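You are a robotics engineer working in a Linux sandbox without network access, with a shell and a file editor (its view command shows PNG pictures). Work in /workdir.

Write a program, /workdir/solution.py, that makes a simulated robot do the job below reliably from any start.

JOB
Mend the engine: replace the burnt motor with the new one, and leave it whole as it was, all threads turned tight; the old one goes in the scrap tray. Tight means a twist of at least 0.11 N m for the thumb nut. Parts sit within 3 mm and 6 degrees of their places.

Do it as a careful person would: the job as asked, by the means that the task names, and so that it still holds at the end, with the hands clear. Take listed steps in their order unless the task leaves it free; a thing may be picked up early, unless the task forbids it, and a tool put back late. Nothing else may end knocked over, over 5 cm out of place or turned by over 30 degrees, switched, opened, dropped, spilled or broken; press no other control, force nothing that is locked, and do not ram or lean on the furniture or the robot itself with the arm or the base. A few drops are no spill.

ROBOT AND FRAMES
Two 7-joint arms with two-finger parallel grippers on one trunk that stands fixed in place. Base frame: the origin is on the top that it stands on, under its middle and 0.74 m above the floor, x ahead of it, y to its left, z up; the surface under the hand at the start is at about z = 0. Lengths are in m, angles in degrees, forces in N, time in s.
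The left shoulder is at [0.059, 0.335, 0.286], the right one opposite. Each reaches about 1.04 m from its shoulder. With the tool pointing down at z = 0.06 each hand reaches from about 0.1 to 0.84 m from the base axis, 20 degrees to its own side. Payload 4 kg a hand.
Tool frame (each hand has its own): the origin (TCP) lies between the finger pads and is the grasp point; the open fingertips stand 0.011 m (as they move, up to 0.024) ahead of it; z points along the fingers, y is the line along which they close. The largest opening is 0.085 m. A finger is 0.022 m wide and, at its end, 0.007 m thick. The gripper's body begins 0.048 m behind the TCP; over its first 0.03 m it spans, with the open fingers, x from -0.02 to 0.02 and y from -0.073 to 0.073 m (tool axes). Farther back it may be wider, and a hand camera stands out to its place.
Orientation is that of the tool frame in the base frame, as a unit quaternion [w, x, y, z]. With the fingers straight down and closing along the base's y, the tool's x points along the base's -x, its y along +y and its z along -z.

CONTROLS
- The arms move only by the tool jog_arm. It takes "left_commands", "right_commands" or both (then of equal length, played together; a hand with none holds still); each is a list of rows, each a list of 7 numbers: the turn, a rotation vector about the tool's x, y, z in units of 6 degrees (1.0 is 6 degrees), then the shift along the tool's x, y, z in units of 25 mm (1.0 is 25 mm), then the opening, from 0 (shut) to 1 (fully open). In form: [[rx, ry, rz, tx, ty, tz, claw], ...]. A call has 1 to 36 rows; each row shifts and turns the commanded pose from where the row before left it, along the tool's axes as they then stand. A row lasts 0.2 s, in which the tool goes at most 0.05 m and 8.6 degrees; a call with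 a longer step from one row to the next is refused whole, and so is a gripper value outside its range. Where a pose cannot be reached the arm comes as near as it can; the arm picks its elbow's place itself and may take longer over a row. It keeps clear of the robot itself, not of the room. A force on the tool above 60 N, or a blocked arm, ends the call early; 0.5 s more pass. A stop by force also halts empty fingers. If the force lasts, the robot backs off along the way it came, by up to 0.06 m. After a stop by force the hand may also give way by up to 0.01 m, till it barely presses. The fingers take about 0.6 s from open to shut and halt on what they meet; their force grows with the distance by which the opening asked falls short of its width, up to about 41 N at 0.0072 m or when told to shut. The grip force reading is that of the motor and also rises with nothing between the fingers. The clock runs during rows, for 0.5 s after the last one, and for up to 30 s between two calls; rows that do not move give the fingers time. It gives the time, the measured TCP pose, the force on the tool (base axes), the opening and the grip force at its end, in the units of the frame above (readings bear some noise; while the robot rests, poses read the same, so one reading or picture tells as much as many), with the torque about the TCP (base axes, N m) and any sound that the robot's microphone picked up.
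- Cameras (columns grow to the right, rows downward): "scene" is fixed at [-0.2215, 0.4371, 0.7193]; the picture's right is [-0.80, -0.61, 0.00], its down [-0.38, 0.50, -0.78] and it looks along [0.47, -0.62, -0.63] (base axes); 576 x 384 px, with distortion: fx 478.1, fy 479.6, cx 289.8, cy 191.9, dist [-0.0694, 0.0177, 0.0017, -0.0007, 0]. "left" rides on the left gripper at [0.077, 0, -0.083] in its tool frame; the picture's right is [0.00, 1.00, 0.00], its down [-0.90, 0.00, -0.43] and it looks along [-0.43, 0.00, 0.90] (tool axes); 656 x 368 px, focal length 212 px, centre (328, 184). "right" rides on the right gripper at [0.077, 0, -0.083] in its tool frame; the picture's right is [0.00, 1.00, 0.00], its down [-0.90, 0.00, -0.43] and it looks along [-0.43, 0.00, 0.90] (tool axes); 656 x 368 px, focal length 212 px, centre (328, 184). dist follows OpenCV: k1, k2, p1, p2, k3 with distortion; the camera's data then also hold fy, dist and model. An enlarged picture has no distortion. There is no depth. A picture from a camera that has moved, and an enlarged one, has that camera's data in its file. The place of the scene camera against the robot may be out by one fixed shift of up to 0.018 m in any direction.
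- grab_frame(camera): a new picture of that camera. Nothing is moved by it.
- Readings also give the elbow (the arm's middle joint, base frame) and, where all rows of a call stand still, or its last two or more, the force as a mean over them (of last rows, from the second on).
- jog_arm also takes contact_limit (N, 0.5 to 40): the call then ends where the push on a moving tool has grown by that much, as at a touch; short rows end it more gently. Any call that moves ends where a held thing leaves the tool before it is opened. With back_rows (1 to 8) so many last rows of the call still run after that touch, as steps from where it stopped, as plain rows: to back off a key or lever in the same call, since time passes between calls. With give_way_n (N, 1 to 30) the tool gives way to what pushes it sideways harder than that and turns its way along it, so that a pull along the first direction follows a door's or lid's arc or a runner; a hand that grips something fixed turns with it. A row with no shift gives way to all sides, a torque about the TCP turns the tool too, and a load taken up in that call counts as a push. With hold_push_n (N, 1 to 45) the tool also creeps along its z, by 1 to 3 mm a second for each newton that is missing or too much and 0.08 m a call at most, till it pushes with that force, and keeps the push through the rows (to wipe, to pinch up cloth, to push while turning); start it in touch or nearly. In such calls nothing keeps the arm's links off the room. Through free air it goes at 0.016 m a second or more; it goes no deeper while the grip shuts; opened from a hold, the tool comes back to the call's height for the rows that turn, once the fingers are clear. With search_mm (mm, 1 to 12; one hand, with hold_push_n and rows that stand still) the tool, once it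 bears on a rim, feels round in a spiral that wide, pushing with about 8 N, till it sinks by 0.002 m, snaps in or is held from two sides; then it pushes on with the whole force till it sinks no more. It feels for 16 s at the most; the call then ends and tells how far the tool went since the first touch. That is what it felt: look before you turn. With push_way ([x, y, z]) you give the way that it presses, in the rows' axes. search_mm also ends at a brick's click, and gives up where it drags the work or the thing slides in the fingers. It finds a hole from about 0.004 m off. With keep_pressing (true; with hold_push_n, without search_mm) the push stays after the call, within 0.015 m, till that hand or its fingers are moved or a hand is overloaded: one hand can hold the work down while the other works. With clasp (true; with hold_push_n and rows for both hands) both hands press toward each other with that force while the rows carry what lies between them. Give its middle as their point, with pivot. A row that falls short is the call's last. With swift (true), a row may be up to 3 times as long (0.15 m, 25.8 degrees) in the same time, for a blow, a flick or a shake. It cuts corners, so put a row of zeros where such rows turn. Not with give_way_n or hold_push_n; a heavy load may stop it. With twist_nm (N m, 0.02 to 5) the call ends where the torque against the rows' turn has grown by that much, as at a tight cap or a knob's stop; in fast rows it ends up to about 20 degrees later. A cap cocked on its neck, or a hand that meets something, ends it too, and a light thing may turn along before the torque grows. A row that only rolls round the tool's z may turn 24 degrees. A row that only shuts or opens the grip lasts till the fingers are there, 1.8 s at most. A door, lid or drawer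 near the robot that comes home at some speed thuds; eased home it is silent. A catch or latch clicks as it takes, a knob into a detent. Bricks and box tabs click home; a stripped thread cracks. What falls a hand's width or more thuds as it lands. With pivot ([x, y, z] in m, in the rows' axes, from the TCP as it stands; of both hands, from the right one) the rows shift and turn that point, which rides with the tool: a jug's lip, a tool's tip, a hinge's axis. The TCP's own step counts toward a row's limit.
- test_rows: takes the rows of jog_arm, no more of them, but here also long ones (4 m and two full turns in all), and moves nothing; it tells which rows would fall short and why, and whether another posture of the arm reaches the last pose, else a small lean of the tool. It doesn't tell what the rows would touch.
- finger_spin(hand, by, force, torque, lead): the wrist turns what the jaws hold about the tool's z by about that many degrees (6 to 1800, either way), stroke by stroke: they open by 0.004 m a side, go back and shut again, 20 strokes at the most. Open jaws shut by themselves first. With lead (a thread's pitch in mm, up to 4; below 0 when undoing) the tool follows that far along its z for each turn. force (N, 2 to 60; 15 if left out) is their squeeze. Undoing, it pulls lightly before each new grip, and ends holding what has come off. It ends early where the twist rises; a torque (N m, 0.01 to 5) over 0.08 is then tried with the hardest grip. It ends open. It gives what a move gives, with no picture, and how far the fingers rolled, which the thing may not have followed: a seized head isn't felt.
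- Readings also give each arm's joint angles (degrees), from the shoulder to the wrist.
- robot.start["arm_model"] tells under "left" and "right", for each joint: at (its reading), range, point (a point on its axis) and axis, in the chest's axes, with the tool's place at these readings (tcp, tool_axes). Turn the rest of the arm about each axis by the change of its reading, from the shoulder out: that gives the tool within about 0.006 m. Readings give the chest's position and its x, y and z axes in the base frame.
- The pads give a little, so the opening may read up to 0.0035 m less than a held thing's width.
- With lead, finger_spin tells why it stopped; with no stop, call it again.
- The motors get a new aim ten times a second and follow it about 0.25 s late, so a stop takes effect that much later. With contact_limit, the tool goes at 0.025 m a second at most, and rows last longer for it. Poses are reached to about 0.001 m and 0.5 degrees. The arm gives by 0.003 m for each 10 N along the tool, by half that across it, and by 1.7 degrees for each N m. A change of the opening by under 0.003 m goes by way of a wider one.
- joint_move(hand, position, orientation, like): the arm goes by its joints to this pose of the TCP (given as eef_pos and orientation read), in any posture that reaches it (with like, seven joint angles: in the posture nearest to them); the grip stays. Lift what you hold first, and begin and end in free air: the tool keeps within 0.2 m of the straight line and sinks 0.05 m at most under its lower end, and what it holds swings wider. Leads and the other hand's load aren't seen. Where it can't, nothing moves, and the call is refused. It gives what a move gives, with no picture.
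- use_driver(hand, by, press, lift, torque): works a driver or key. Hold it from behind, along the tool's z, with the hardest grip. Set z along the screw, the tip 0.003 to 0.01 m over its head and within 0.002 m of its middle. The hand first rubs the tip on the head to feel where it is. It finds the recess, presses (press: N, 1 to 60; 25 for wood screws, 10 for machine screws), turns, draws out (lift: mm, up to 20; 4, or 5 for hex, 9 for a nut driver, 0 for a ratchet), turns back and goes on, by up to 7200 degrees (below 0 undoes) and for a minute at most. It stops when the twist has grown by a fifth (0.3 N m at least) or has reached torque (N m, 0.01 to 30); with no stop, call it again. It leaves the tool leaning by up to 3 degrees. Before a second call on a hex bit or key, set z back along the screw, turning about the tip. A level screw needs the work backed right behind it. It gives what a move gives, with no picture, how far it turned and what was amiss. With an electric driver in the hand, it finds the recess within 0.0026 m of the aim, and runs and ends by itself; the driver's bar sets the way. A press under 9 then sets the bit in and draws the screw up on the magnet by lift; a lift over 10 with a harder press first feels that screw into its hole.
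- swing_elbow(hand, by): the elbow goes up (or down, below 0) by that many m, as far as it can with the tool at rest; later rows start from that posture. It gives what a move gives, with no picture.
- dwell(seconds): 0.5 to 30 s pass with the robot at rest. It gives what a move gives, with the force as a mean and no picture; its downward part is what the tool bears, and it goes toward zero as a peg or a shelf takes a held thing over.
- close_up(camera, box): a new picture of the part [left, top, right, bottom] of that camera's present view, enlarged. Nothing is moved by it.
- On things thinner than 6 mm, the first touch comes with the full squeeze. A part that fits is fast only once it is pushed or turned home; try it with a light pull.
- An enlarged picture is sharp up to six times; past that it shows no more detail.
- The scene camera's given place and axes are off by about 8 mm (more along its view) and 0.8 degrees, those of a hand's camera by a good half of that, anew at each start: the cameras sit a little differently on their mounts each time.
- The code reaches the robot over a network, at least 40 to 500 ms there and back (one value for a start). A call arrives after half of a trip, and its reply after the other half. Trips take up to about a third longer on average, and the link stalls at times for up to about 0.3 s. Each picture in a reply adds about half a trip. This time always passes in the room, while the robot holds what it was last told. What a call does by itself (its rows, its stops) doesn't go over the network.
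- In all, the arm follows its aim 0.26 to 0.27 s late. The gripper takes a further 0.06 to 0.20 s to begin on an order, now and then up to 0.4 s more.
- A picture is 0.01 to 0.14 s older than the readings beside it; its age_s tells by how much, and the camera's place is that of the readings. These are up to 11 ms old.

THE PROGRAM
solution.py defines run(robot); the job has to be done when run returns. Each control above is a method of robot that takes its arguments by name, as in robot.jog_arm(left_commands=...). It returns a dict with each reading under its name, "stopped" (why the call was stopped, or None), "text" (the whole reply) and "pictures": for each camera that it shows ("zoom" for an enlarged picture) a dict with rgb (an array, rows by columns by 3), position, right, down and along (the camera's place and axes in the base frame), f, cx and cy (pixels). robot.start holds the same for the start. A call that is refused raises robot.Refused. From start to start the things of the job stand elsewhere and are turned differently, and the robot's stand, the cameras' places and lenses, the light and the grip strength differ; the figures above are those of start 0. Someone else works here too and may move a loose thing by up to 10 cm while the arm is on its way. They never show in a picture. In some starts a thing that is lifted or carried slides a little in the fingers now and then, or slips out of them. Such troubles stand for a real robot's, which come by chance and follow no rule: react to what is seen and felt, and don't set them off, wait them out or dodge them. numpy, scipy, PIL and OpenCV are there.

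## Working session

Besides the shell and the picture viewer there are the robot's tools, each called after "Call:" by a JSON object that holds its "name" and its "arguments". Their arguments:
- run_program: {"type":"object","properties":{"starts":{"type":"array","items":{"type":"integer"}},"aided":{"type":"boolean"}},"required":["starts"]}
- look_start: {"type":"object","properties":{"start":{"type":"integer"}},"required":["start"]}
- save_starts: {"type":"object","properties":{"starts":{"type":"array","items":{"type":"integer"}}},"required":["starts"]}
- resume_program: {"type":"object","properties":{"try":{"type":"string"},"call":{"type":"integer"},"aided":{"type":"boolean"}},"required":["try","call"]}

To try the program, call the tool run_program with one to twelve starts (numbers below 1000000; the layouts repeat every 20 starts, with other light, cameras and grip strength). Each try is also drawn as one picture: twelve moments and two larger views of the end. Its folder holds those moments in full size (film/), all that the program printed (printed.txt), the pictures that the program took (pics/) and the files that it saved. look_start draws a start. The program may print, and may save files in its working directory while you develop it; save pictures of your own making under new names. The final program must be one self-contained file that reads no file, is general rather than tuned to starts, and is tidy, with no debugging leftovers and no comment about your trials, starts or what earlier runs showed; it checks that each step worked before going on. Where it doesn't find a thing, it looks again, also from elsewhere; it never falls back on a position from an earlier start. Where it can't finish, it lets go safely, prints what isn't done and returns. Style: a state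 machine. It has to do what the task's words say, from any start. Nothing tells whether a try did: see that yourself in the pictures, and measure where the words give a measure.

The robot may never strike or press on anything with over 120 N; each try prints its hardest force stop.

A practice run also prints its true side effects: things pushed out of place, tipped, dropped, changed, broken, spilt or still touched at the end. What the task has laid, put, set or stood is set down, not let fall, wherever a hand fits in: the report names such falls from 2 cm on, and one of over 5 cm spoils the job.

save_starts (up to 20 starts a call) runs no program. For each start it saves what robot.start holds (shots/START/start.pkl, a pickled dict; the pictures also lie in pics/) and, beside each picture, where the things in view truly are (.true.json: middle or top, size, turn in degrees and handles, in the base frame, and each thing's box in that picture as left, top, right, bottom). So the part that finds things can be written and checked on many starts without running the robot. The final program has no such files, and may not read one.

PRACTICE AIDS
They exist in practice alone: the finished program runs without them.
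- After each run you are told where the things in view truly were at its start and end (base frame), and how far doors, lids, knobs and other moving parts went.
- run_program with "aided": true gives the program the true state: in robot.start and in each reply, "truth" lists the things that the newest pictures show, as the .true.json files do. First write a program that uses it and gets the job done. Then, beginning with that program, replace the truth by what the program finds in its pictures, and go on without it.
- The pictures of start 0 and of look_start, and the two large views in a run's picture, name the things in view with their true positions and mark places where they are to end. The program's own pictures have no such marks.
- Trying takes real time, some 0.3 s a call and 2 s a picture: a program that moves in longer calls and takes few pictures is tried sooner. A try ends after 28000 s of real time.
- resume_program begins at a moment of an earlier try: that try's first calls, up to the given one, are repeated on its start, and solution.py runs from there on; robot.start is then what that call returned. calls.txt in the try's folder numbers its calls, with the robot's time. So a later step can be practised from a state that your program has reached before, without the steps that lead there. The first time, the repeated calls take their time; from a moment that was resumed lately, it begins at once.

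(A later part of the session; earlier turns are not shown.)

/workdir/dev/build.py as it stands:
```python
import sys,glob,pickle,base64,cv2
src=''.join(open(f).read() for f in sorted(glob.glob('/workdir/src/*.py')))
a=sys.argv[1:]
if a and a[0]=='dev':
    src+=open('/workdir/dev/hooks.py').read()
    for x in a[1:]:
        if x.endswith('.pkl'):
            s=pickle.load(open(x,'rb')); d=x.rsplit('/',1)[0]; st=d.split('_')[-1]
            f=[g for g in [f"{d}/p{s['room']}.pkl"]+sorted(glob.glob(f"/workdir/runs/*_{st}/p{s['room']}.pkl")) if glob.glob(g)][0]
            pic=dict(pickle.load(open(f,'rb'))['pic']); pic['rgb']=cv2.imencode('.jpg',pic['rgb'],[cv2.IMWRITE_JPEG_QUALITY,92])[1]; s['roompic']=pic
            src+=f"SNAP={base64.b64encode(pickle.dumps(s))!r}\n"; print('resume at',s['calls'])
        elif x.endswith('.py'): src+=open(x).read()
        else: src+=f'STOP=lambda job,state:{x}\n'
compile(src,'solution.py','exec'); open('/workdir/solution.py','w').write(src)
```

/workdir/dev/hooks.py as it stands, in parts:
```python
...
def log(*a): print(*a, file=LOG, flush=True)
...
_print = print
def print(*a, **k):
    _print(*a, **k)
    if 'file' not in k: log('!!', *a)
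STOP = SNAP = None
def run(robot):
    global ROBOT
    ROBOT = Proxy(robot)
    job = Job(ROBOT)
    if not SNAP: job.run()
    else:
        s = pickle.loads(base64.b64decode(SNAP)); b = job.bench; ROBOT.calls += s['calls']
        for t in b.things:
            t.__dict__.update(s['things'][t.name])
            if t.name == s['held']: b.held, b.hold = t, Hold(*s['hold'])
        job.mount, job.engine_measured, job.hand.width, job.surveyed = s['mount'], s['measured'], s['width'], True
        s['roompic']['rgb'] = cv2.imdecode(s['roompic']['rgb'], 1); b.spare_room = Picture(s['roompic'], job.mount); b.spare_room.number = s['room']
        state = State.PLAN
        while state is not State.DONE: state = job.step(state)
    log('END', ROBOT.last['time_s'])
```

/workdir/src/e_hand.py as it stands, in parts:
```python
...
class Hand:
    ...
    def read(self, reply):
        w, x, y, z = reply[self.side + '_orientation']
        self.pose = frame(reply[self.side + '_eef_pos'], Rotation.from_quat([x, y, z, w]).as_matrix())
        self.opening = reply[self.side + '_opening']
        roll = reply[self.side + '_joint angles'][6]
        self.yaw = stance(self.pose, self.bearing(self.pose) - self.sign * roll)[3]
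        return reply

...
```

Call:
{"name": "run_program", "arguments": {"starts": [1,4,8,13,17,26], "aided": true}}

```text
start 1: the program crashed; ended at 9 s after 4 calls; force stops 0; side effects: none; picture: runs/012_start1/film.png
truly, at the start (base frame, m): new motor middle [0.289, 0.201, 0.012], turned 94.0 degrees; engine body middle [0.18, 0.052, 0.085], turned -90.0 degrees; thumb nut middle [0.18, 0.067, 0.114], turned -90.0 degrees; thumb nut middle [0.18, -0.029, 0.114], turned -90.0 degrees; scrap tray inside top [0.18, -0.13, 0.013], turned -90.0 degrees; engine leaflet middle [0.44, -0.009, 0.133], turned -91.0 degrees; engine chassis middle [0.18, 0.05, 0.062], turned -90.0 degrees; scrap tray middle [0.18, -0.13, 0.019], turned -90.0 degrees; service board middle [0.18, 0.05, 0.011], turned -90.0 degrees
truly, at the end (base frame, m): new motor middle [0.289, 0.201, 0.012], turned 94.0 degrees; engine body middle [0.18, 0.052, 0.085], turned -90.0 degrees; thumb nut middle [0.18, 0.067, 0.114], turned -90.0 degrees; thumb nut middle [0.18, -0.029, 0.114], turned -90.0 degrees; scrap tray inside top [0.18, -0.13, 0.013], turned -90.0 degrees; engine leaflet middle [0.44, -0.009, 0.133], turned -91.0 degrees; engine chassis middle [0.18, 0.05, 0.062], turned -90.0 degrees; service board middle [0.18, 0.05, 0.011], turned -90.0 degrees; blue plug middle [0.426, -0.509, 0.007], turned -90.0 degrees; blue plug middle [0.426, -0.455, 0.007], turned -90.0 degrees; purple plug middle [0.426, -0.561, 0.007], turned -90.0 degrees; blue lead middle [0.301, -0.482, 0.003]; scrap tray middle [0.18, -0.13, 0.019], turned -90.0 degrees; purple plug middle [0.426, -0.615, 0.007], turned -90.0 degrees; purple lead middle [0.301, -0.588, 0.003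]; green plug middle [0.426, -0.667, 0.007], turned -90.0 degrees
Traceback (most recent call last):
  File "solution.py", line 1686, in run
    if not SNAP: job.run()
                 ~~~~~~~^^
  File "solution.py", line 1223, in run
    state = self.step(state)
  File "solution.py", line 1673, in step
    r = _step(self, state)
  File "solution.py", line 1230, in step
    return getattr(self, state.name.lower())()
           ~~~~~~~~~~~~~~~~~~~~~~~~~~~~~~~~~^^
  File "solution.py", line 1241, in survey
    overview = self.look(disc((0.3, 0, 0), 0.3, 0.1))
  File "solution.py", line 1653, in look
    p = _look(self, *a, **k); p.number = ROBOT.calls; p.truth = ROBOT.truth
  File "solution.py", line 1043, in look
    self.hand.read(reply)
    ~~~~~~~~~~~~~~^^^^^^^
  File "solution.py", line 630, in read
    w, x, y, z = reply[self.side + '_orientation']
                 ~~~~~^^^^^^^^^^^^^^^^^^^^^^^^^^^^
KeyError: 'left_orientation'

start 4: the program crashed; ended at 8 s after 5 calls; force stops 0; side effects: none; picture: runs/012_start4/film.png
truly, at the start (base frame, m): new motor middle [0.114, 0.183, 0.022], turned -136.0 degrees; engine body middle [0.18, -0.048, 0.085], turned -90.0 degrees; thumb nut middle [0.18, -0.033, 0.114], turned -90.0 degrees; thumb nut middle [0.18, -0.129, 0.114], turned -90.0 degrees; scrap tray inside top [0.18, -0.23, 0.013], turned -90.0 degrees; engine leaflet middle [0.423, -0.104, 0.133], turned -98.0 degrees; scrap tray middle [0.18, -0.23, 0.019], turned -90.0 degrees; blue plug middle [0.426, -0.555, 0.007], turned -90.0 degrees; engine chassis middle [0.18, -0.05, 0.062], turned -90.0 degrees
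truly, at the end (base frame, m): new motor middle [0.114, 0.183, 0.022], turned -136.0 degrees; engine body middle [0.18, -0.048, 0.085], turned -90.0 degrees; thumb nut middle [0.18, -0.033, 0.114], turned -90.0 degrees; thumb nut middle [0.18, -0.129, 0.114], turned -90.0 degrees; scrap tray inside top [0.18, -0.23, 0.013], turned -90.0 degrees; engine chassis middle [0.18, -0.05, 0.062], turned -90.0 degrees; engine leaflet middle [0.423, -0.104, 0.133], turned -98.0 degrees; service board middle [0.18, -0.05, 0.011], turned -90.0 degrees; blue plug middle [0.426, -0.555, 0.007], turned -90.0 degrees; blue plug middle [0.426, -0.609, 0.007], turned -90.0 degrees; blue lead middle [0.301, -0.582, 0.003]; purple plug middle [0.426, -0.661, 0.007], turned -90.0 degrees; purple lead middle [0.301, -0.688, 0.003]; purple plug middle [0.426, -0.715, 0.007], turned -90.0 degrees; scrap tray middle [0.18, -0.23, 0.019], turned -90.0 degrees
Traceback (most recent call last):
  File "solution.py", line 1686, in run
    if not SNAP: job.run()
                 ~~~~~~~^^
  File "solution.py", line 1223, in run
    state = self.step(state)
  File "solution.py", line 1673, in step
    r = _step(self, state)
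  File "solution.py", line 1230, in step
    return getattr(self, state.name.lower())()
           ~~~~~~~~~~~~~~~~~~~~~~~~~~~~~~~~~^^
  File "solution.py", line 1241, in survey
    overview = self.look(disc((0.3, 0, 0), 0.3, 0.1))
  File "solution.py", line 1653, in look
    p = _look(self, *a, **k); p.number = ROBOT.calls; p.truth = ROBOT.truth
  File "solution.py", line 1043, in look
    self.hand.read(reply)
    ~~~~~~~~~~~~~~^^^^^^^
  File "solution.py", line 630, in read
    w, x, y, z = reply[self.side + '_orientation']
                 ~~~~~^^^^^^^^^^^^^^^^^^^^^^^^^^^^
KeyError: 'left_orientation'

start 8: the program crashed; ended at 12 s after 5 calls; force stops 0; side effects: none; picture: runs/012_start8/film.png
truly, at the start (base frame, m): new motor middle [0.092, 0.116, 0.018], turned 61.0 degrees; engine body middle [0.18, -0.048, 0.085], turned -90.0 degrees; thumb nut middle [0.18, -0.033, 0.114], turned -90.0 degrees; thumb nut middle [0.18, -0.129, 0.114], turned -90.0 degrees; scrap tray inside top [0.18, -0.23, 0.013], turned -90.0 degrees; blue plug middle [0.426, -0.555, 0.007], turned -90.0 degrees; engine leaflet middle [0.472, -0.027, 0.133], turned -91.0 degrees; blue plug middle [0.426, -0.609, 0.007], turned -90.0 degrees; purple plug middle [0.426, -0.661, 0.007], turned -90.0 degrees; purple plug middle [0.426, -0.715, 0.007], turned -90.0 degrees; blue lead middle [0.301, -0.582, 0.003]; green plug middle [0.426, -0.767, 0.007], turned -90.0 degrees; purple lead middle [0.301, -0.688, 0.003]; green plug middle [0.426, -0.821, 0.007], turned -90.0 degrees; green lead middle [0.301, -0.794, 0.003]; engine chassis middle [0.18, -0.05, 0.062], turned -90.0 degrees
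truly, at the end (base frame, m): new motor middle [0.092, 0.116, 0.018], turned 61.0 degrees; engine body middle [0.18, -0.048, 0.085], turned -90.0 degrees; thumb nut middle [0.18, -0.033, 0.114], turned -90.0 degrees; thumb nut middle [0.18, -0.129, 0.114], turned -90.0 degrees; scrap tray inside top [0.18, -0.23, 0.013], turned -90.0 degrees; engine chassis middle [0.18, -0.05, 0.062], turned -90.0 degrees; engine leaflet middle [0.472, -0.027, 0.133], turned -91.0 degrees; service board middle [0.18, -0.05, 0.011], turned -90.0 degrees; blue plug middle [0.426, -0.555, 0.007], turned -90.0 degrees; blue plug middle [0.426, -0.609, 0.007], turned -90.0 degrees; blue lead middle [0.301, -0.582, 0.003]; purple plug middle [0.426, -0.661, 0.007], turned -90.0 degrees; purple lead middle [0.301, -0.688, 0.003]; purple plug middle [0.426, -0.715, 0.007], turned -90.0 degrees; scrap tray middle [0.18, -0.23, 0.019], turned -90.0 degrees
Traceback (most recent call last):
  File "solution.py", line 1686, in run
    if not SNAP: job.run()
                 ~~~~~~~^^
  File "solution.py", line 1223, in run
    state = self.step(state)
  File "solution.py", line 1673, in step
    r = _step(self, state)
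  File "solution.py", line 1230, in step
    return getattr(self, state.name.lower())()
           ~~~~~~~~~~~~~~~~~~~~~~~~~~~~~~~~~^^
  File "solution.py", line 1241, in survey
    overview = self.look(disc((0.3, 0, 0), 0.3, 0.1))
  File "solution.py", line 1653, in look
    p = _look(self, *a, **k); p.number = ROBOT.calls; p.truth = ROBOT.truth
  File "solution.py", line 1043, in look
    self.hand.read(reply)
    ~~~~~~~~~~~~~~^^^^^^^
  File "solution.py", line 630, in read
    w, x, y, z = reply[self.side + '_orientation']
                 ~~~~~^^^^^^^^^^^^^^^^^^^^^^^^^^^^
KeyError: 'left_orientation'

start 13: the program crashed; ended at 7 s after 4 calls; force stops 0; side effects: none; picture: runs/012_start13/film.png
truly, at the start (base frame, m): new motor middle [0.267, 0.09, 0.019], turned 154.0 degrees; engine body middle [0.18, 0.052, 0.085], turned -90.0 degrees; thumb nut middle [0.18, 0.067, 0.114], turned -90.0 degrees; thumb nut middle [0.18, -0.029, 0.114], turned -90.0 degrees; scrap tray inside top [0.18, -0.13, 0.013], turned -90.0 degrees; engine leaflet middle [0.463, 0.074, 0.133], turned -74.0 degrees; scrap tray middle [0.18, -0.13, 0.019], turned -90.0 degrees
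truly, at the end (base frame, m): new motor middle [0.267, 0.09, 0.019], turned 154.0 degrees; engine body middle [0.18, 0.052, 0.085], turned -90.0 degrees; thumb nut middle [0.18, 0.067, 0.114], turned -90.0 degrees; thumb nut middle [0.18, -0.029, 0.114], turned -90.0 degrees; scrap tray inside top [0.18, -0.13, 0.013], turned -90.0 degrees; engine chassis middle [0.18, 0.05, 0.062], turned -90.0 degrees; engine leaflet middle [0.463, 0.074, 0.133], turned -74.0 degrees; service board middle [0.18, 0.05, 0.011], turned -90.0 degrees; blue plug middle [0.426, -0.509, 0.007], turned -90.0 degrees; blue plug middle [0.426, -0.455, 0.007], turned -90.0 degrees; purple plug middle [0.426, -0.561, 0.007], turned -90.0 degrees; blue lead middle [0.301, -0.482, 0.003]; scrap tray middle [0.18, -0.13, 0.019], turned -90.0 degrees; purple plug middle [0.426, -0.615, 0.007], turned -90.0 degrees; purple lead middle [0.301, -0.588, 0.003]; green plug middle [0.426, -0.667, 0.007], turned -90.0 degrees
Traceback (most recent call last):
  File "solution.py", line 1686, in run
    if not SNAP: job.run()
                 ~~~~~~~^^
  File "solution.py", line 1223, in run
    state = self.step(state)
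  File "solution.py", line 1673, in step
    r = _step(self, state)
  File "solution.py", line 1230, in step
    return getattr(self, state.name.lower())()
           ~~~~~~~~~~~~~~~~~~~~~~~~~~~~~~~~~^^
  File "solution.py", line 1241, in survey
    overview = self.look(disc((0.3, 0, 0), 0.3, 0.1))
  File "solution.py", line 1653, in look
    p = _look(self, *a, **k); p.number = ROBOT.calls; p.truth = ROBOT.truth
  File "solution.py", line 1043, in look
    self.hand.read(reply)
    ~~~~~~~~~~~~~~^^^^^^^
  File "solution.py", line 630, in read
    w, x, y, z = reply[self.side + '_orientation']
                 ~~~~~^^^^^^^^^^^^^^^^^^^^^^^^^^^^
KeyError: 'left_orientation'

start 17: the program crashed; ended at 6 s after 4 calls; force stops 0; side effects: none; picture: runs/012_start17/film.png
truly, at the start (base frame, m): new motor middle [0.07, 0.022, 0.012], turned 81.0 degrees; engine body middle [0.18, 0.052, 0.085], turned -90.0 degrees; thumb nut middle [0.18, 0.067, 0.114], turned -90.0 degrees; thumb nut middle [0.18, -0.029, 0.114], turned -90.0 degrees; scrap tray inside top [0.18, -0.13, 0.013], turned -90.0 degrees; engine leaflet middle [0.457, 0.083, 0.133], turned -76.0 degrees; blue plug middle [0.426, -0.455, 0.007], turned -90.0 degrees; blue plug middle [0.426, -0.509, 0.007], turned -90.0 degrees; engine chassis middle [0.18, 0.05, 0.062], turned -90.0 degrees; scrap tray middle [0.18, -0.13, 0.019], turned -90.0 degrees; blue lead middle [0.301, -0.482, 0.003]
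truly, at the end (base frame, m): new motor middle [0.07, 0.022, 0.012], turned 81.0 degrees; engine body middle [0.18, 0.052, 0.085], turned -90.0 degrees; thumb nut middle [0.18, 0.067, 0.114], turned -90.0 degrees; thumb nut middle [0.18, -0.029, 0.114], turned -90.0 degrees; scrap tray inside top [0.18, -0.13, 0.013], turned -90.0 degrees; engine chassis middle [0.18, 0.05, 0.062], turned -90.0 degrees; engine leaflet middle [0.457, 0.083, 0.133], turned -76.0 degrees; service board middle [0.18, 0.05, 0.011], turned -90.0 degrees; blue plug middle [0.426, -0.509, 0.007], turned -90.0 degrees; blue plug middle [0.426, -0.455, 0.007], turned -90.0 degrees; purple plug middle [0.426, -0.561, 0.007], turned -90.0 degrees; blue lead middle [0.301, -0.482, 0.003]; scrap tray middle [0.18, -0.13, 0.019], turned -90.0 degrees; purple plug middle [0.426, -0.615, 0.007], turned -90.0 degrees; purple lead middle [0.301, -0.588, 0.003]; green plug middle [0.426, -0.667, 0.007], turned -90.0 degrees
Traceback (most recent call last):
  File "solution.py", line 1686, in run
    if not SNAP: job.run()
                 ~~~~~~~^^
  File "solution.py", line 1223, in run
    state = self.step(state)
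  File "solution.py", line 1673, in step
    r = _step(self, state)
  File "solution.py", line 1230, in step
    return getattr(self, state.name.lower())()
           ~~~~~~~~~~~~~~~~~~~~~~~~~~~~~~~~~^^
  File "solution.py", line 1241, in survey
    overview = self.look(disc((0.3, 0, 0), 0.3, 0.1))
  File "solution.py", line 1653, in look
    p = _look(self, *a, **k); p.number = ROBOT.calls; p.truth = ROBOT.truth
  File "solution.py", line 1043, in look
    self.hand.read(reply)
    ~~~~~~~~~~~~~~^^^^^^^
  File "solution.py", line 630, in read
    w, x, y, z = reply[self.side + '_orientation']
                 ~~~~~^^^^^^^^^^^^^^^^^^^^^^^^^^^^
KeyError: 'left_orientation'

start 26: the program crashed; ended at 7 s after 4 calls; force stops 0; side effects: none; picture: runs/012_start26/film.png
truly, at the start (base frame, m): new motor middle [0.138, 0.149, 0.022], turned -74.0 degrees; engine body middle [0.18, -0.048, 0.085], turned -90.0 degrees; thumb nut middle [0.18, -0.033, 0.114], turned -90.0 degrees; thumb nut middle [0.18, -0.129, 0.114], turned -90.0 degrees; scrap tray inside top [0.18, -0.23, 0.013], turned -90.0 degrees; engine leaflet middle [0.462, -0.096, 0.133], turned -87.0 degrees; scrap tray middle [0.18, -0.23, 0.019], turned -90.0 degrees
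truly, at the end (base frame, m): new motor middle [0.138, 0.149, 0.022], turned -74.0 degrees; engine body middle [0.18, -0.048, 0.085], turned -90.0 degrees; thumb nut middle [0.18, -0.033, 0.114], turned -90.0 degrees; thumb nut middle [0.18, -0.129, 0.114], turned -90.0 degrees; scrap tray inside top [0.18, -0.23, 0.013], turned -90.0 degrees; engine chassis middle [0.18, -0.05, 0.062], turned -90.0 degrees; engine leaflet middle [0.462, -0.096, 0.133], turned -87.0 degrees; service board middle [0.18, -0.05, 0.011], turned -90.0 degrees; blue plug middle [0.426, -0.555, 0.007], turned -90.0 degrees; blue plug middle [0.426, -0.609, 0.007], turned -90.0 degrees; blue lead middle [0.301, -0.582, 0.003]; purple plug middle [0.426, -0.661, 0.007], turned -90.0 degrees; purple lead middle [0.301, -0.688, 0.003]; purple plug middle [0.426, -0.715, 0.007], turned -90.0 degrees; scrap tray middle [0.18, -0.23, 0.019], turned -90.0 degrees
Traceback (most recent call last):
  File "solution.py", line 1686, in run
    if not SNAP: job.run()
                 ~~~~~~~^^
  File "solution.py", line 1223, in run
    state = self.step(state)
  File "solution.py", line 1673, in step
    r = _step(self, state)
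  File "solution.py", line 1230, in step
    return getattr(self, state.name.lower())()
           ~~~~~~~~~~~~~~~~~~~~~~~~~~~~~~~~~^^
  File "solution.py", line 1241, in survey
    overview = self.look(disc((0.3, 0, 0), 0.3, 0.1))
  File "solution.py", line 1653, in look
    p = _look(self, *a, **k); p.number = ROBOT.calls; p.truth = ROBOT.truth
  File "solution.py", line 1043, in look
    self.hand.read(reply)
    ~~~~~~~~~~~~~~^^^^^^^
  File "solution.py", line 630, in read
    w, x, y, z = reply[self.side + '_orientation']
                 ~~~~~^^^^^^^^^^^^^^^^^^^^^^^^^^^^
KeyError: 'left_orientation'
```

```bash
cd /workdir; python3 - <<'E'
def sub(f,a,b):
    s=open(f).read(); assert a in s,(f,a); open(f,'w').write(s.replace(a,b,1))
sub('src/g_sight.py',"        self.hand.read(reply)\n","")
sub('dev/hooks.py',"def run(robot):\n    global ROBOT","def run(robot):\n    try: run_(robot)\n    except Exception as e: log(traceback.format_exc()); _print('CRASH', repr(e)[:100])\ndef run_(robot):\n    global ROBOT")
sub('dev/hooks.py',"    _print(*a, **k)\n    if 'file' not in k: log('!!', *a)","    if 'file' in k: _print(*a, **k)\n    else: log('!!', *a)")
E
python3 dev/build.py dev "job.part is job.bench.nuts[1]"
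```

```text
(no output)
```

Call:
{"name": "run_program", "arguments": {"starts": [1], "aided": true}}

```text
start 1: the program ran to its end; ended at 290 s after 145 calls; force stops 0; side effects: none; picture: runs/013_start1/film.png
truly, at the start (base frame, m): new motor middle [0.289, 0.201, 0.012], turned 94.0 degrees; engine body middle [0.18, 0.052, 0.085], turned -90.0 degrees; thumb nut middle [0.18, 0.067, 0.114], turned -90.0 degrees; thumb nut middle [0.18, -0.029, 0.114], turned -90.0 degrees; scrap tray inside top [0.18, -0.13, 0.013], turned -90.0 degrees; engine leaflet middle [0.44, -0.009, 0.133], turned -91.0 degrees; engine chassis middle [0.18, 0.05, 0.062], turned -90.0 degrees; scrap tray middle [0.18, -0.13, 0.019], turned -90.0 degrees; service board middle [0.18, 0.05, 0.011], turned -90.0 degrees
truly, at the end (base frame, m): new motor middle [0.289, 0.201, 0.012], turned 94.0 degrees; engine body middle [0.18, 0.052, 0.085], turned -90.0 degrees; thumb nut middle [0.18, 0.067, 0.114], turned -90.0 degrees; thumb nut middle [0.467, 0.366, 0.008], turned -63.0 degrees; scrap tray inside top [0.18, -0.13, 0.013], turned -90.0 degrees; blue plug middle [0.426, -0.509, 0.007], turned -90.0 degrees; blue plug middle [0.426, -0.455, 0.007], turned -90.0 degrees; purple plug middle [0.426, -0.561, 0.007], turned -90.0 degrees; blue lead middle [0.301, -0.482, 0.003]; purple plug middle [0.426, -0.615, 0.007], turned -90.0 degrees; purple lead middle [0.301, -0.588, 0.003]; green plug middle [0.426, -0.667, 0.007], turned -90.0 degrees; engine leaflet middle [0.44, -0.009, 0.133], turned -91.0 degrees; green lead middle [0.301, -0.694, 0.003]; green plug middle [0.426, -0.721, 0.007], turned -90.0 degrees
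```

```bash
cd /workdir; cut -c1-200 runs/013_start1/log.txt | head -90
```

```text
SURVEY None #1 t 0.0
    #2 4.8 r 14r w85  at [ 380.1 -499.2  380.4] [-269.7   -0.1    0.2] f[0.7, 0.1, 0.0] tz-0.01 o85.1 q7 120.6 
    #3 8.1 l 12r w85  at [249.9  30.5 358.8] [-180.     0.2   -0. ] f[-0.6, -0.7, -1.1] tz-0.02 o85.3 q7 103.8 
    #5 12.2 l 6r w85  at [231.3  19.9 180.8] [-180.    -0.2    0.1] f[0.2, 0.4, 0.3] tz0.0 o85.3 q7 87.9 
    #7 16.4 l 13r w85  at [228.   70.6 279.9] [-89.7  -0.4  -0.2] f[-0.1, 0.2, 0.0] tz0.03 o85.3 q7 28.8 
    #9 20.5 l 13r w85  at [140.4  20.9 179. ] [0.1 0.5 0.3] f[-0.2, -0.1, 0.2] tz0.0 o85.3 q7 -87.7 
    #11 24.7 l 13r w85  at [160.2  71.  170.4] [-90.2  -0.1  -0.2] f[-1.0, 0.4, -0.5] tz-0.04 o85.3 q7 -0.1 
    #13 28.7 l 12r w85  at [179.8  41.  270.8] [-179.5   -0.2    0.2] f[-0.6, -0.2, -0.3] tz0.02 o85.3 q7 74.3 
!! SURVEY: the views of the engine do not agree
RECOVER None #14 t 28.7
    #15 30.4 l 1r w85  at [179.8  41.2 270.6] [-179.7   -0.1   -0. ] f[0.7, -0.7, 0.0] tz0.01 o85.3 q7 74.3 
PLAN None #15 t 30.4
SURVEY None #15 t 30.4
    #16 32.4 r 2r w85  at [ 380.  -501.3  380.1] [89.8  0.2 -0.1] f[1.0, -0.2, 0.6] tz0.02 o85.1 q7 120.9 
    #17 34.9 l 8r w85  at [229.3 -80.4 358.7] [-180.1    0.2    0.1] f[0.2, 0.6, -0.6] tz0.0 o85.3 q7 80.8 
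    #19 39.1 l 6r w85  at [231.6  13.1 179.5] [-180.1    0.2    0.1] f[-0.4, -0.6, 0.4] tz0.01 o85.3 q7 71.9 
    #21 43.3 l 13r w85  at [228.8  65.2 280.6] [-90.   -0.6  -0.4] f[-0.6, 0.5, 0.2] tz0.0 o85.3 q7 20.0 
    #23 47.4 l 13r w85  at [139.6  13.9 179.9] [-0.2  0.3  0.2] f[0.0, 0.0, 0.2] tz0.02 o85.3 q7 -91.9 
    #25 51.6 l 13r w85  at [159.7  65.1 169.7] [-90.2  -0.3  -0.2] f[0.4, -0.2, 0.0] tz0.04 o85.3 q7 -11.4 
    #27 55.7 l 13r w85  at [180.5  33.6 269.5] [-180.1    0.1    0.1] f[-0.1, 0.1, 0.3] tz-0.02 o85.3 q7 61.0 
!! SURVEY: the views of the engine do not agree
RECOVER None #28 t 55.7
    #29 57.4 l 1r w85  at [180.4  33.6 269.4] [-179.9    0.1    0. ] f[-0.3, -0.4, 0.3] tz-0.01 o85.3 q7 60.9 
PLAN None #29 t 57.4
SURVEY None #29 t 57.4
    #30 58.7 r 2r w85  at [ 379.8 -499.2  379.7] [89.8 -0.4 -0.2] f[-0.3, -0.2, -0.2] tz-0.03 o85.1 q7 119.9 
    #31 61.3 l 8r w85  at [270.4 120.9 360.5] [-179.9   -0.     0.1] f[0.2, 0.4, 0.6] tz-0.01 o85.3 q7 79.2 
    #33 65.5 l 7r w85  at [228.5  21.  179.8] [-179.9    0.3    0.1] f[0.3, 0.7, 0.2] tz-0.02 o85.3 q7 61.7 
    #35 69.8 l 13r w85  at [230.3  69.9 279.3] [-90.   -0.3  -0.2] f[-0.9, -0.5, 0.3] tz-0.01 o85.3 q7 5.2 
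    #37 74.0 l 13r w85  at [138.9  21.1 180.3] [ 0.2  0.2 -0.1] f[-0.2, -0.2, 0.4] tz0.02 o85.3 q7 -95.6 
    #39 78.1 l 13r w85  at [160.5  70.2 170.3] [-89.9  -0.3  -0. ] f[1.0, 1.0, -0.2] tz0.01 o85.3 q7 -18.2 
    #41 82.2 l 13r w85  at [179.6  39.3 270.6] [-180.1    0.     0.5] f[0.5, 0.2, -0.3] tz-0.01 o85.3 q7 55.4 
!! SURVEY: the views of the engine do not agree
RECOVER None #42 t 82.2
    #43 84.0 l 1r w85  at [179.6  39.5 270.4] [-180.     0.1    0.5] f[0.4, -0.1, 0.3] tz0.01 o85.3 q7 55.2 
PLAN None #43 t 84.0
SURVEY None #43 t 84.0
    #44 85.2 r 2r w85  at [ 381.  -500.   379.7] [89.8 -0.1  0.2] f[0.0, 0.1, 0.5] tz0.03 o85.1 q7 120.2 
    #45 87.5 l 7r w85  at [249.7  30.6 360.8] [-180.1    0.     0.1] f[0.5, 0.0, 0.1] tz0.01 o85.3 q7 74.4 
    #47 91.7 l 6r w85  at [229.1  21.6 180.7] [-179.4    0.    -0.5] f[-0.3, 0.5, -0.8] tz0.01 o85.3 q7 59.3 
    #49 95.7 l 12r w85  at [230.5  70.5 279.2] [-89.8   0.2   0.1] f[-0.1, -0.1, 0.4] tz-0.03 o85.3 q7 3.0 
    #51 99.8 l 13r w85  at [139.7  21.6 180.1] [0.1 0.1 0.2] f[-0.1, 0.5, -0.6] tz0.0 o85.3 q7 -94.8 
    #53 104.0 l 13r w85  at [159.5  70.1 169.6] [-89.8  -0.5  -0.3] f[-0.3, -1.2, -0.2] tz-0.01 o85.3 q7 -20.5 
    #55 108.2 l 13r w85  at [179.   40.2 270.8] [-179.7   -0.     0.1] f[0.4, -0.8, 0.7] tz-0.01 o85.3 q7 53.6 
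  CAL 5 [-0.2  2.4 -9. ] [-0.47  0.02 -0.75] engine [180.3  18.8] -89.42
  FIT confirm service board pics [46] n 3748 marks [0.73, 0.73, 0.61] [181.4  48.5  10.9] yaw -89.2 tilt 0.0 | ERR [ 1.4 -1.5 -0.1] true yaw -90.0 tilt 0 cpu 0.2
  FIT confirm scrap tray pics [46] n 328 marks [0.8, 0.77, 0.7] [ 183.4 -130.1   18.8] yaw -89.5 tilt 0.1 | ERR [ 3.4 -0.1 -0.2] true yaw -90.0 tilt 0 cpu 0.1
    #57 114.1 l 15r w85  at [445.6 481.8 260.3] [-89.2   0.3   0. ] f[0.7, -0.4, 0.8] tz-0.01 o85.3 q7 54.8 
UNSCREW front nut #58 t 114.1
    #59 119.7 l 21r w38  at [180.2 -29.8 178.4] [-241.5    0.1   -0.1] f[0.2, 0.0, 0.0] tz0.0 o38.6 q7 105.7 
  FIT confirm front nut pics [60] n 110 marks [0.62, 0.62, 0.62] [179.7 -29.2 114. ] yaw -89.5 tilt 0.0 | ERR [-0.3 -0.2 -0. ] true yaw -90.0 tilt 0 cpu 0.2
    #61 123.3 l 10r w38 {'contact_limit': 6} at [180.7 -28.3 132.9] [-241.4   -0.1   -0.1] f[-0.4, 0.3, -0.4] tz0.01 o38.6 q7 103.0 
    #62 124.3 l 1r w38  at [179.7 -30.2 132.2] [-241.4   -0.2   -0. ] f[0.1, -0.9, 0.2] tz0.0 o38.6 q7 102.9 
    #63 125.4 l 1r w38  at [179.6 -28.4 132.1] [-241.8   -0.2   -0.1] f[0.0, 0.1, -0.1] tz0.03 o38.6 q7 103.2 
    #64 127.2 l 1r w15  at [179.7 -28.4 132.1] [-241.8   -0.2   -0.1] f[0.4, 0.4, -0.7] tz0.02 o22.1 q7 103.2 
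    #65 132.5 l 17r w15  at [178.5 -28.  132.2] [-261.6   -0.1    0.1] f[-2.1, 2.4, -0.1] tz0.0 o22.1 q7 -119.5 
    #66 133.9 l 1r w31  at [179.5 -28.6 132.2] [-261.8   -0.1    0.1] f[-1.0, 0.6, 0.0] tz0.01 o30.8 q7 -119.4 
    #67 139.6 l 16r w31  at [179.7 -28.7 132.7] [-241.5   -0.1    0.2] f[-0.8, 0.3, 0.1] tz0.0 o30.8 q7 110.3 
    #68 140.9 l 1r w15  at [179.  -29.1 132.5] [-241.5    0.     0.3] f[-0.4, -2.8, -0.5] tz0.01 o21.9 q7 110.3 
    #69 146.3 l 17r w15  at [179.2 -29.2 133.1] [-261.2   -0.3    0.2] f[-1.7, -1.2, 0.3] tz0.03 o21.3 q7 -121.0 
    #70 147.8 l 1r w31  at [180.  -28.6 133.2] [-261.2    0.2    0. ] f[0.4, 0.1, -0.1] tz-0.01 o31.2 q7 -121.3 
    #71 153.4 l 16r w31  at [179.5 -29.  132.9] [-242.1   -0.3    0.4] f[0.5, -0.2, -0.5] tz0.01 o31.2 q7 113.7 
    #72 154.4 l 1r w31  at [179.6 -28.8 133.7] [-241.2    0.4   -0.1] f[0.5, -0.2, 0.7] tz-0.02 o31.2 q7 113.0 
    #73 155.5 l 1r w31  at [180.5 -29.1 133.5] [-241.8    0.    -0.4] f[-1.1, 0.1, 0.6] tz0.02 o31.2 q7 113.1 
    #74 156.6 l 1r w31  at [179.3 -29.5 134.1] [-241.3   -0.1    0.3] f[0.2, 0.1, 0.1] tz0.01 o31.2 q7 113.2 
    #75 158.1 l 1r w15  at [179.2 -29.3 133.8] [-241.2   -0.1    0.5] f[-0.7, -1.3, -0.1] tz-0.01 o21.6 q7 113.2 
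    #76 163.5 l 17r w15  at [178.8 -29.2 133.8] [-261.3   -0.1    0.1] f[-0.1, 0.9, 0.1] tz0.02 o21.6 q7 -119.3 
    #77 165.0 l 1r w31  at [178.9 -29.3 133.8] [-261.3   -0.1    0.1] f[-0.1, -0.3, -0.2] tz0.0 o31.2 q7 -119.2 
    #78 170.6 l 16r w31  at [179.3 -29.4 133.6] [-241.5   -0.2    0.5] f[-0.2, 0.9, -0.9] tz-0.01 o31.2 q7 113.1 
    #79 171.7 l 1r w31  at [179.2 -29.1 134.5] [-241.5    0.1   -0.5] f[0.5, -0.3, -0.4] tz0.01 o31.2 q7 112.5 
    #80 172.7 l 1r w31  at [180.2 -28.7 134.6] [-242.    -0.     0.2] f[0.1, -0.6, -0.3] tz0.02 o31.2 q7 113.5 
    #81 173.8 l 1r w31  at [180.  -29.1 134.4] [-241.4    0.     0.3] f[0.5, -1.1, 0.3] tz-0.02 o31.2 q7 113.1 
    #82 175.1 l 1r w15  at [179.1 -29.4 134.3] [-241.5    0.     0.3] f[-0.8, -0.7, 0.7] tz0.01 o22.0 q7 113.0 
    #83 180.5 l 17r w15  at [179.6 -29.6 134.6] [-261.3   -0.1   -0.2] f[0.2, 1.6, -0.2] tz0.02 o22.0 q7 -120.7 
    #84 181.8 l 1r w31  at [179.6 -29.7 134.7] [-261.4   -0.2   -0.1] f[-0.4, 0.0, -1.1] tz0.03 o30.6 q7 -120.6 
    #85 187.3 l 16r w31  at [180.3 -29.8 134.9] [-242.    -0.     0.2] f[-0.6, -0.4, -0.9] tz0.0 o30.5 q7 112.7 
    #86 188.4 l 1r w31  at [179.  -28.4 135.2] [-241.2    0.3   -0. ] f[0.0, 0.4, -0.2] tz0.0 o30.5 q7 111.8 
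    #87 189.4 l 1r w31  at [179.4 -29.5 135. ] [-241.2   -0.1   -0.5] f[0.8, -0.2, 0.2] tz0.0 o30.1 q7 111.4 
    #88 190.5 l 1r w31  at [179.7 -29.5 135.3] [-241.7   -0.2    0.3] f[0.0, 0.5, -0.1] tz0.06 o30.7 q7 112.5 
    #89 192.5 l 1r w15  at [180.  -29.4 135.3] [-241.7   -0.2    0.3] f[1.4, 0.5, 0.3] tz-0.02 o21.6 q7 112.5 
    #90 197.9 l 17r w15  at [179.7 -29.4 135.5] [-261.6   -0.     0.3] f[0.5, 0.0, 0.5] tz0.03 o21.6 q7 -119.1 
    #91 199.2 l 1r w31  at [179.7 -29.4 135.5] [-261.7   -0.2    0.3] f[0.2, 1.4, -0.2] tz0.01 o31.1 q7 -119.1 
    #92 204.7 l 16r w31  at [180.7 -28.9 135.7] [-241.6   -0.3    0.6] f[0.1, 0.2, 0.4] tz0.02 o31.1 q7 114.6 
    #93 205.8 l 1r w31  at [179.1 -29.5 135.8] [-241.3    0.1   -0.5] f[-0.5, 0.8, 0.4] tz0.01 o31.1 q7 113.5 
    #94 206.8 l 1r w31  at [179.5 -28.6 135.7] [-241.4    0.     0.3] f[1.0, -0.2, -0.5] tz0.01 o31.1 q7 114.2 
    #95 208.3 l 1r w15  at [179.3 -28.8 135.7] [-241.4    0.     0.3] f[-1.6, -0.5, 0.4] tz0.01 o21.7 q7 114.2 
    #96 213.8 l 17r w15  at [179.1 -28.9 136.2] [-261.2   -0.     0.2] f[-2.0, 1.8, 0.1] tz-0.01 o21.0 q7 -119.7 
    #97 215.0 l 1r w31  at [179.6 -29.5 136.5] [-261.7   -0.     0.2] f[-0.5, 0.1, -0.1] tz-0.01 o31.0 q7 -119.5 
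    #98 220.6 l 16r w31  at [179.1 -29.3 135.6] [-241.4   -0.     0.4] f[-0.6, 1.1, 0.5] tz0.01 o31.0 q7 114.1 
    #99 221.7 l 1r w31  at [180.3 -28.3 136.6] [-241.2    0.1   -0.5] f[-0.6, -1.1, -0.3] tz-0.02 o31.0 q7 113.5 
```

```bash
cd /workdir && ls && wc -l src/* && cat dev/build.py && cat dev/hooks.py && ls runs | tail -20
```

```text
dev
pics
runs
shots
solution.py
src
start0
   81 src/a_geometry.py
  165 src/b_shapes.py
   85 src/c_parts.py
  265 src/d_vision.py
  140 src/e_hand.py
  260 src/f_bench.py
  183 src/g_sight.py
  434 src/h_job.py
 1613 total
import sys,glob,pickle,base64,cv2
src=''.join(open(f).read() for f in sorted(glob.glob('/workdir/src/*.py')))
a=sys.argv[1:]
if a and a[0]=='dev':
    src+=open('/workdir/dev/hooks.py').read()
    for x in a[1:]:
        if x.endswith('.pkl'):
            s=pickle.load(open(x,'rb')); d=x.rsplit('/',1)[0]; st=d.split('_')[-1]
            f=[g for g in [f"{d}/p{s['room']}.pkl"]+sorted(glob.glob(f"/workdir/runs/*_{st}/p{s['room']}.pkl")) if glob.glob(g)][0]
            pic=dict(pickle.load(open(f,'rb'))['pic']); pic['rgb']=cv2.imencode('.jpg',pic['rgb'],[cv2.IMWRITE_JPEG_QUALITY,92])[1]; s['roompic']=pic
            src+=f"SNAP={base64.b64encode(pickle.dumps(s))!r}\n"; print('resume at',s['calls'])
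        elif x.endswith('.py'): src+=open(x).read()
        else: src+=f'STOP=lambda job,state:{x}\n'
compile(src,'solution.py','exec'); open('/workdir/solution.py','w').write(src)


# ======================================================= development hooks
import pickle, time, base64, traceback
np.set_printoptions(precision=4, suppress=True, linewidth=200)
LOG = open('log.txt', 'a')
def log(*a): print(*a, file=LOG, flush=True)
NAMES = {'body': ('engine body', (-.033, 0, .042)), 'clamp': ('motor clamp', (0, 0, .0075)), 'ballast block': ('ballast block', (0, 0, .006)),
         'circuit board': ('circuit board', (0, 0, .006)), 'front nut': ('thumb nut', (0, 0, .008)), 'rear nut': ('thumb nut', (0, 0, .008)),
         'new motor': ('new motor', (-.001, 0, .013)), 'burnt motor': ('burnt motor', (-.001, 0, .013)), 'chassis': ('engine chassis', (-.031, 0, .062)),
         'scrap tray': ('scrap tray', (0, 0, .01)), 'service board': ('service board', (-.031, 0, .011))}
class Proxy:
    def __init__(s, robot, calls=0): s.r = robot; s.start = robot.start; s.Refused = robot.Refused; s.calls = calls; s.last = robot.start; s.truth = []
    def __getattr__(s, k):
        def f(**a):
            s.calls += 1
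            d = getattr(s.r, k)(**a)
            if 'time_s' in d: s.last = d
            if k == 'close_up': s.truth = d.get('truth', []); s.pic = d['pictures']['zoom']
            if k == 'jog_arm':
                side = 'left' if 'left_commands' in a else 'right'; rows = a.pop(side + '_commands')
                w, x, y, z = d[side + '_orientation']; st = stance(frame(d[side + '_eef_pos'], Rotation.from_quat([x, y, z, w]).as_matrix()), -90)
                log(f"    #{s.calls} {d['time_s']} {side[0]} {len(rows)}r w{rows[-1][6]*85:.0f} {a or ''} at {(st[:3]*1000).round(1)} {st[3:].round(1)} f{d[side+'_ft_force']} tz{d[side+'_ft_torque'][2]} o{d[side+'_opening']*1000:.1f} q7 {d[side+'_joint angles'][6]} {(d['stopped'] or '')[:150].replace('the commanded pose is now the measured one','')}", *[l for l in d['text'].split('\n') if 'sound' in l[:20] or 'hear' in l[:20]])
            elif k == 'test_rows':
                if 'every row is in reach' not in d['text']: log('    test_rows', d['text'][:400])
            elif k == 'finger_spin': log(f"    #{s.calls} {d['time_s']} spin", d['text'].split('truth')[0].split('\n')[-3:], d['left_eef_pos'], d['left_opening'])
            return d
        return f
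def versus(thing, pose, truth):
    if pose is None: return 'none'
    name, c = NAMES.get(thing.name, (None, (0, 0, 0))); c = carry(pose, c)
    s = f"{(c*1000).round(1)} yaw {heading(pose):.1f} tilt {tilt(pose):.1f}"
    t = [t for t in truth if t['name'] == name]
    if t:
        t = min(t, key=lambda t: np.linalg.norm(c - t['centre'])); s += f" | ERR {((c - t['centre'])*1000).round(1)} true yaw {t['yaw']} tilt {t['tilt']}"
    return s
_look, _fits, _step, _calibrate = Worker.look, Worker.fits, Job.step, calibrate
def look(self, *a, **k):
    p = _look(self, *a, **k); p.number = ROBOT.calls; p.truth = ROBOT.truth
    pickle.dump(dict(pic=ROBOT.pic, p=self.hand.pose[:3, 3], R=self.hand.pose[:3, :3], opening=self.hand.opening, truth=ROBOT.truth, mount=self.mount), open(f'p{p.number}.pkl', 'wb'))
    return p
FITS = []
def fits(self, thing, guesses, pictures, freedom, **k):
    t = time.process_time(); r = _fits(self, thing, guesses, pictures, freedom, **k); who = traceback.extract_stack()[-2].name
    log(f"  FIT {who} {thing.name} pics {[p.number for p in pictures]} n {sum(map(len, guesses))} marks {[round(m, 2) for m, _ in r[:4]]}", versus(thing, r[0][1], pictures[-1].truth), f'cpu {time.process_time()-t:.1f}')
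    FITS.append(dict(who=who, name=thing.name, pics=[p.number for p in pictures], prior=thing.pose, found=r[:4], freedom=freedom, options=k, held=self.bench.held and self.bench.held.name, poses={t.name: t.pose for t in self.bench.things}))
    pickle.dump(FITS, open('fits.pkl', 'wb'))
    return r
def calibrate(pictures, seen, engine):
    m, e = _calibrate(pictures, seen, engine); log('  CAL', len(pictures), (m[:3, 3] * 1000).round(1), turn_of(m[:3, :3]).round(2), 'engine', (e[:2, 3] * 1000).round(1), round(heading(e), 2)); return m, e
def snapshot(self):
    b = self.bench
    return dict(things={t.name: {k: getattr(t, k) for k in ('pose', 'last', 'turns', 'tight') if hasattr(t, k)} for t in b.things}, held=b.held and b.held.name, hold=b.hold and tuple(b.hold),
                mount=self.mount, room=b.spare_room and b.spare_room.number, measured=self.engine_measured, width=self.hand.width, calls=ROBOT.calls)
def step(self, state):
    if state is State.PLAN and self.surveyed: pickle.dump(snapshot(self), open(f's{ROBOT.calls}.pkl', 'wb'))
    else: log(f"{state.name} {self.part and self.part.name} #{ROBOT.calls} t {ROBOT.last['time_s']}")
    if STOP and STOP(self, state): return State.DONE
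    r = _step(self, state)
    if state is State.PICK and self.bench.held: log('  HOLD', self.bench.hold.width, self.bench.hold.ready, (self.bench.hold.tool[:3, 3] * 1000).round(1), stance(self.bench.hold.tool, 0)[3:].round(1))
    return r
Worker.look, Worker.fits, Job.step = look, fits, step
_print = print
def print(*a, **k):
    if 'file' in k: _print(*a, **k)
    else: log('!!', *a)
STOP = SNAP = None
def run(robot):
    try: run_(robot)
    except Exception as e: log(traceback.format_exc()); _print('CRASH', repr(e)[:100])
def run_(robot):
    global ROBOT
    ROBOT = Proxy(robot)
    job = Job(ROBOT)
    if not SNAP: job.run()
    else:
        s = pickle.loads(base64.b64decode(SNAP)); b = job.bench; ROBOT.calls += s['calls']
        for t in b.things:
            t.__dict__.update(s['things'][t.name])
            if t.name == s['held']: b.held, b.hold = t, Hold(*s['hold'])
        job.mount, job.engine_measured, job.hand.width, job.surveyed = s['mount'], s['measured'], s['width'], True
        s['roompic']['rgb'] = cv2.imdecode(s['roompic']['rgb'], 1); b.spare_room = Picture(s['roompic'], job.mount); b.spare_room.number = s['room']
        state = State.PLAN
        while state is not State.DONE: state = job.step(state)
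    log('END', ROBOT.last['time_s'])
005_start19
005_start6
006_start5
007_start12
007_start19
007_start2
007_start6
008_start12
009_start12
010_start12
011_start19
011_start2
011_start6
012_start1
012_start13
012_start17
012_start26
012_start4
012_start8
013_start1
```

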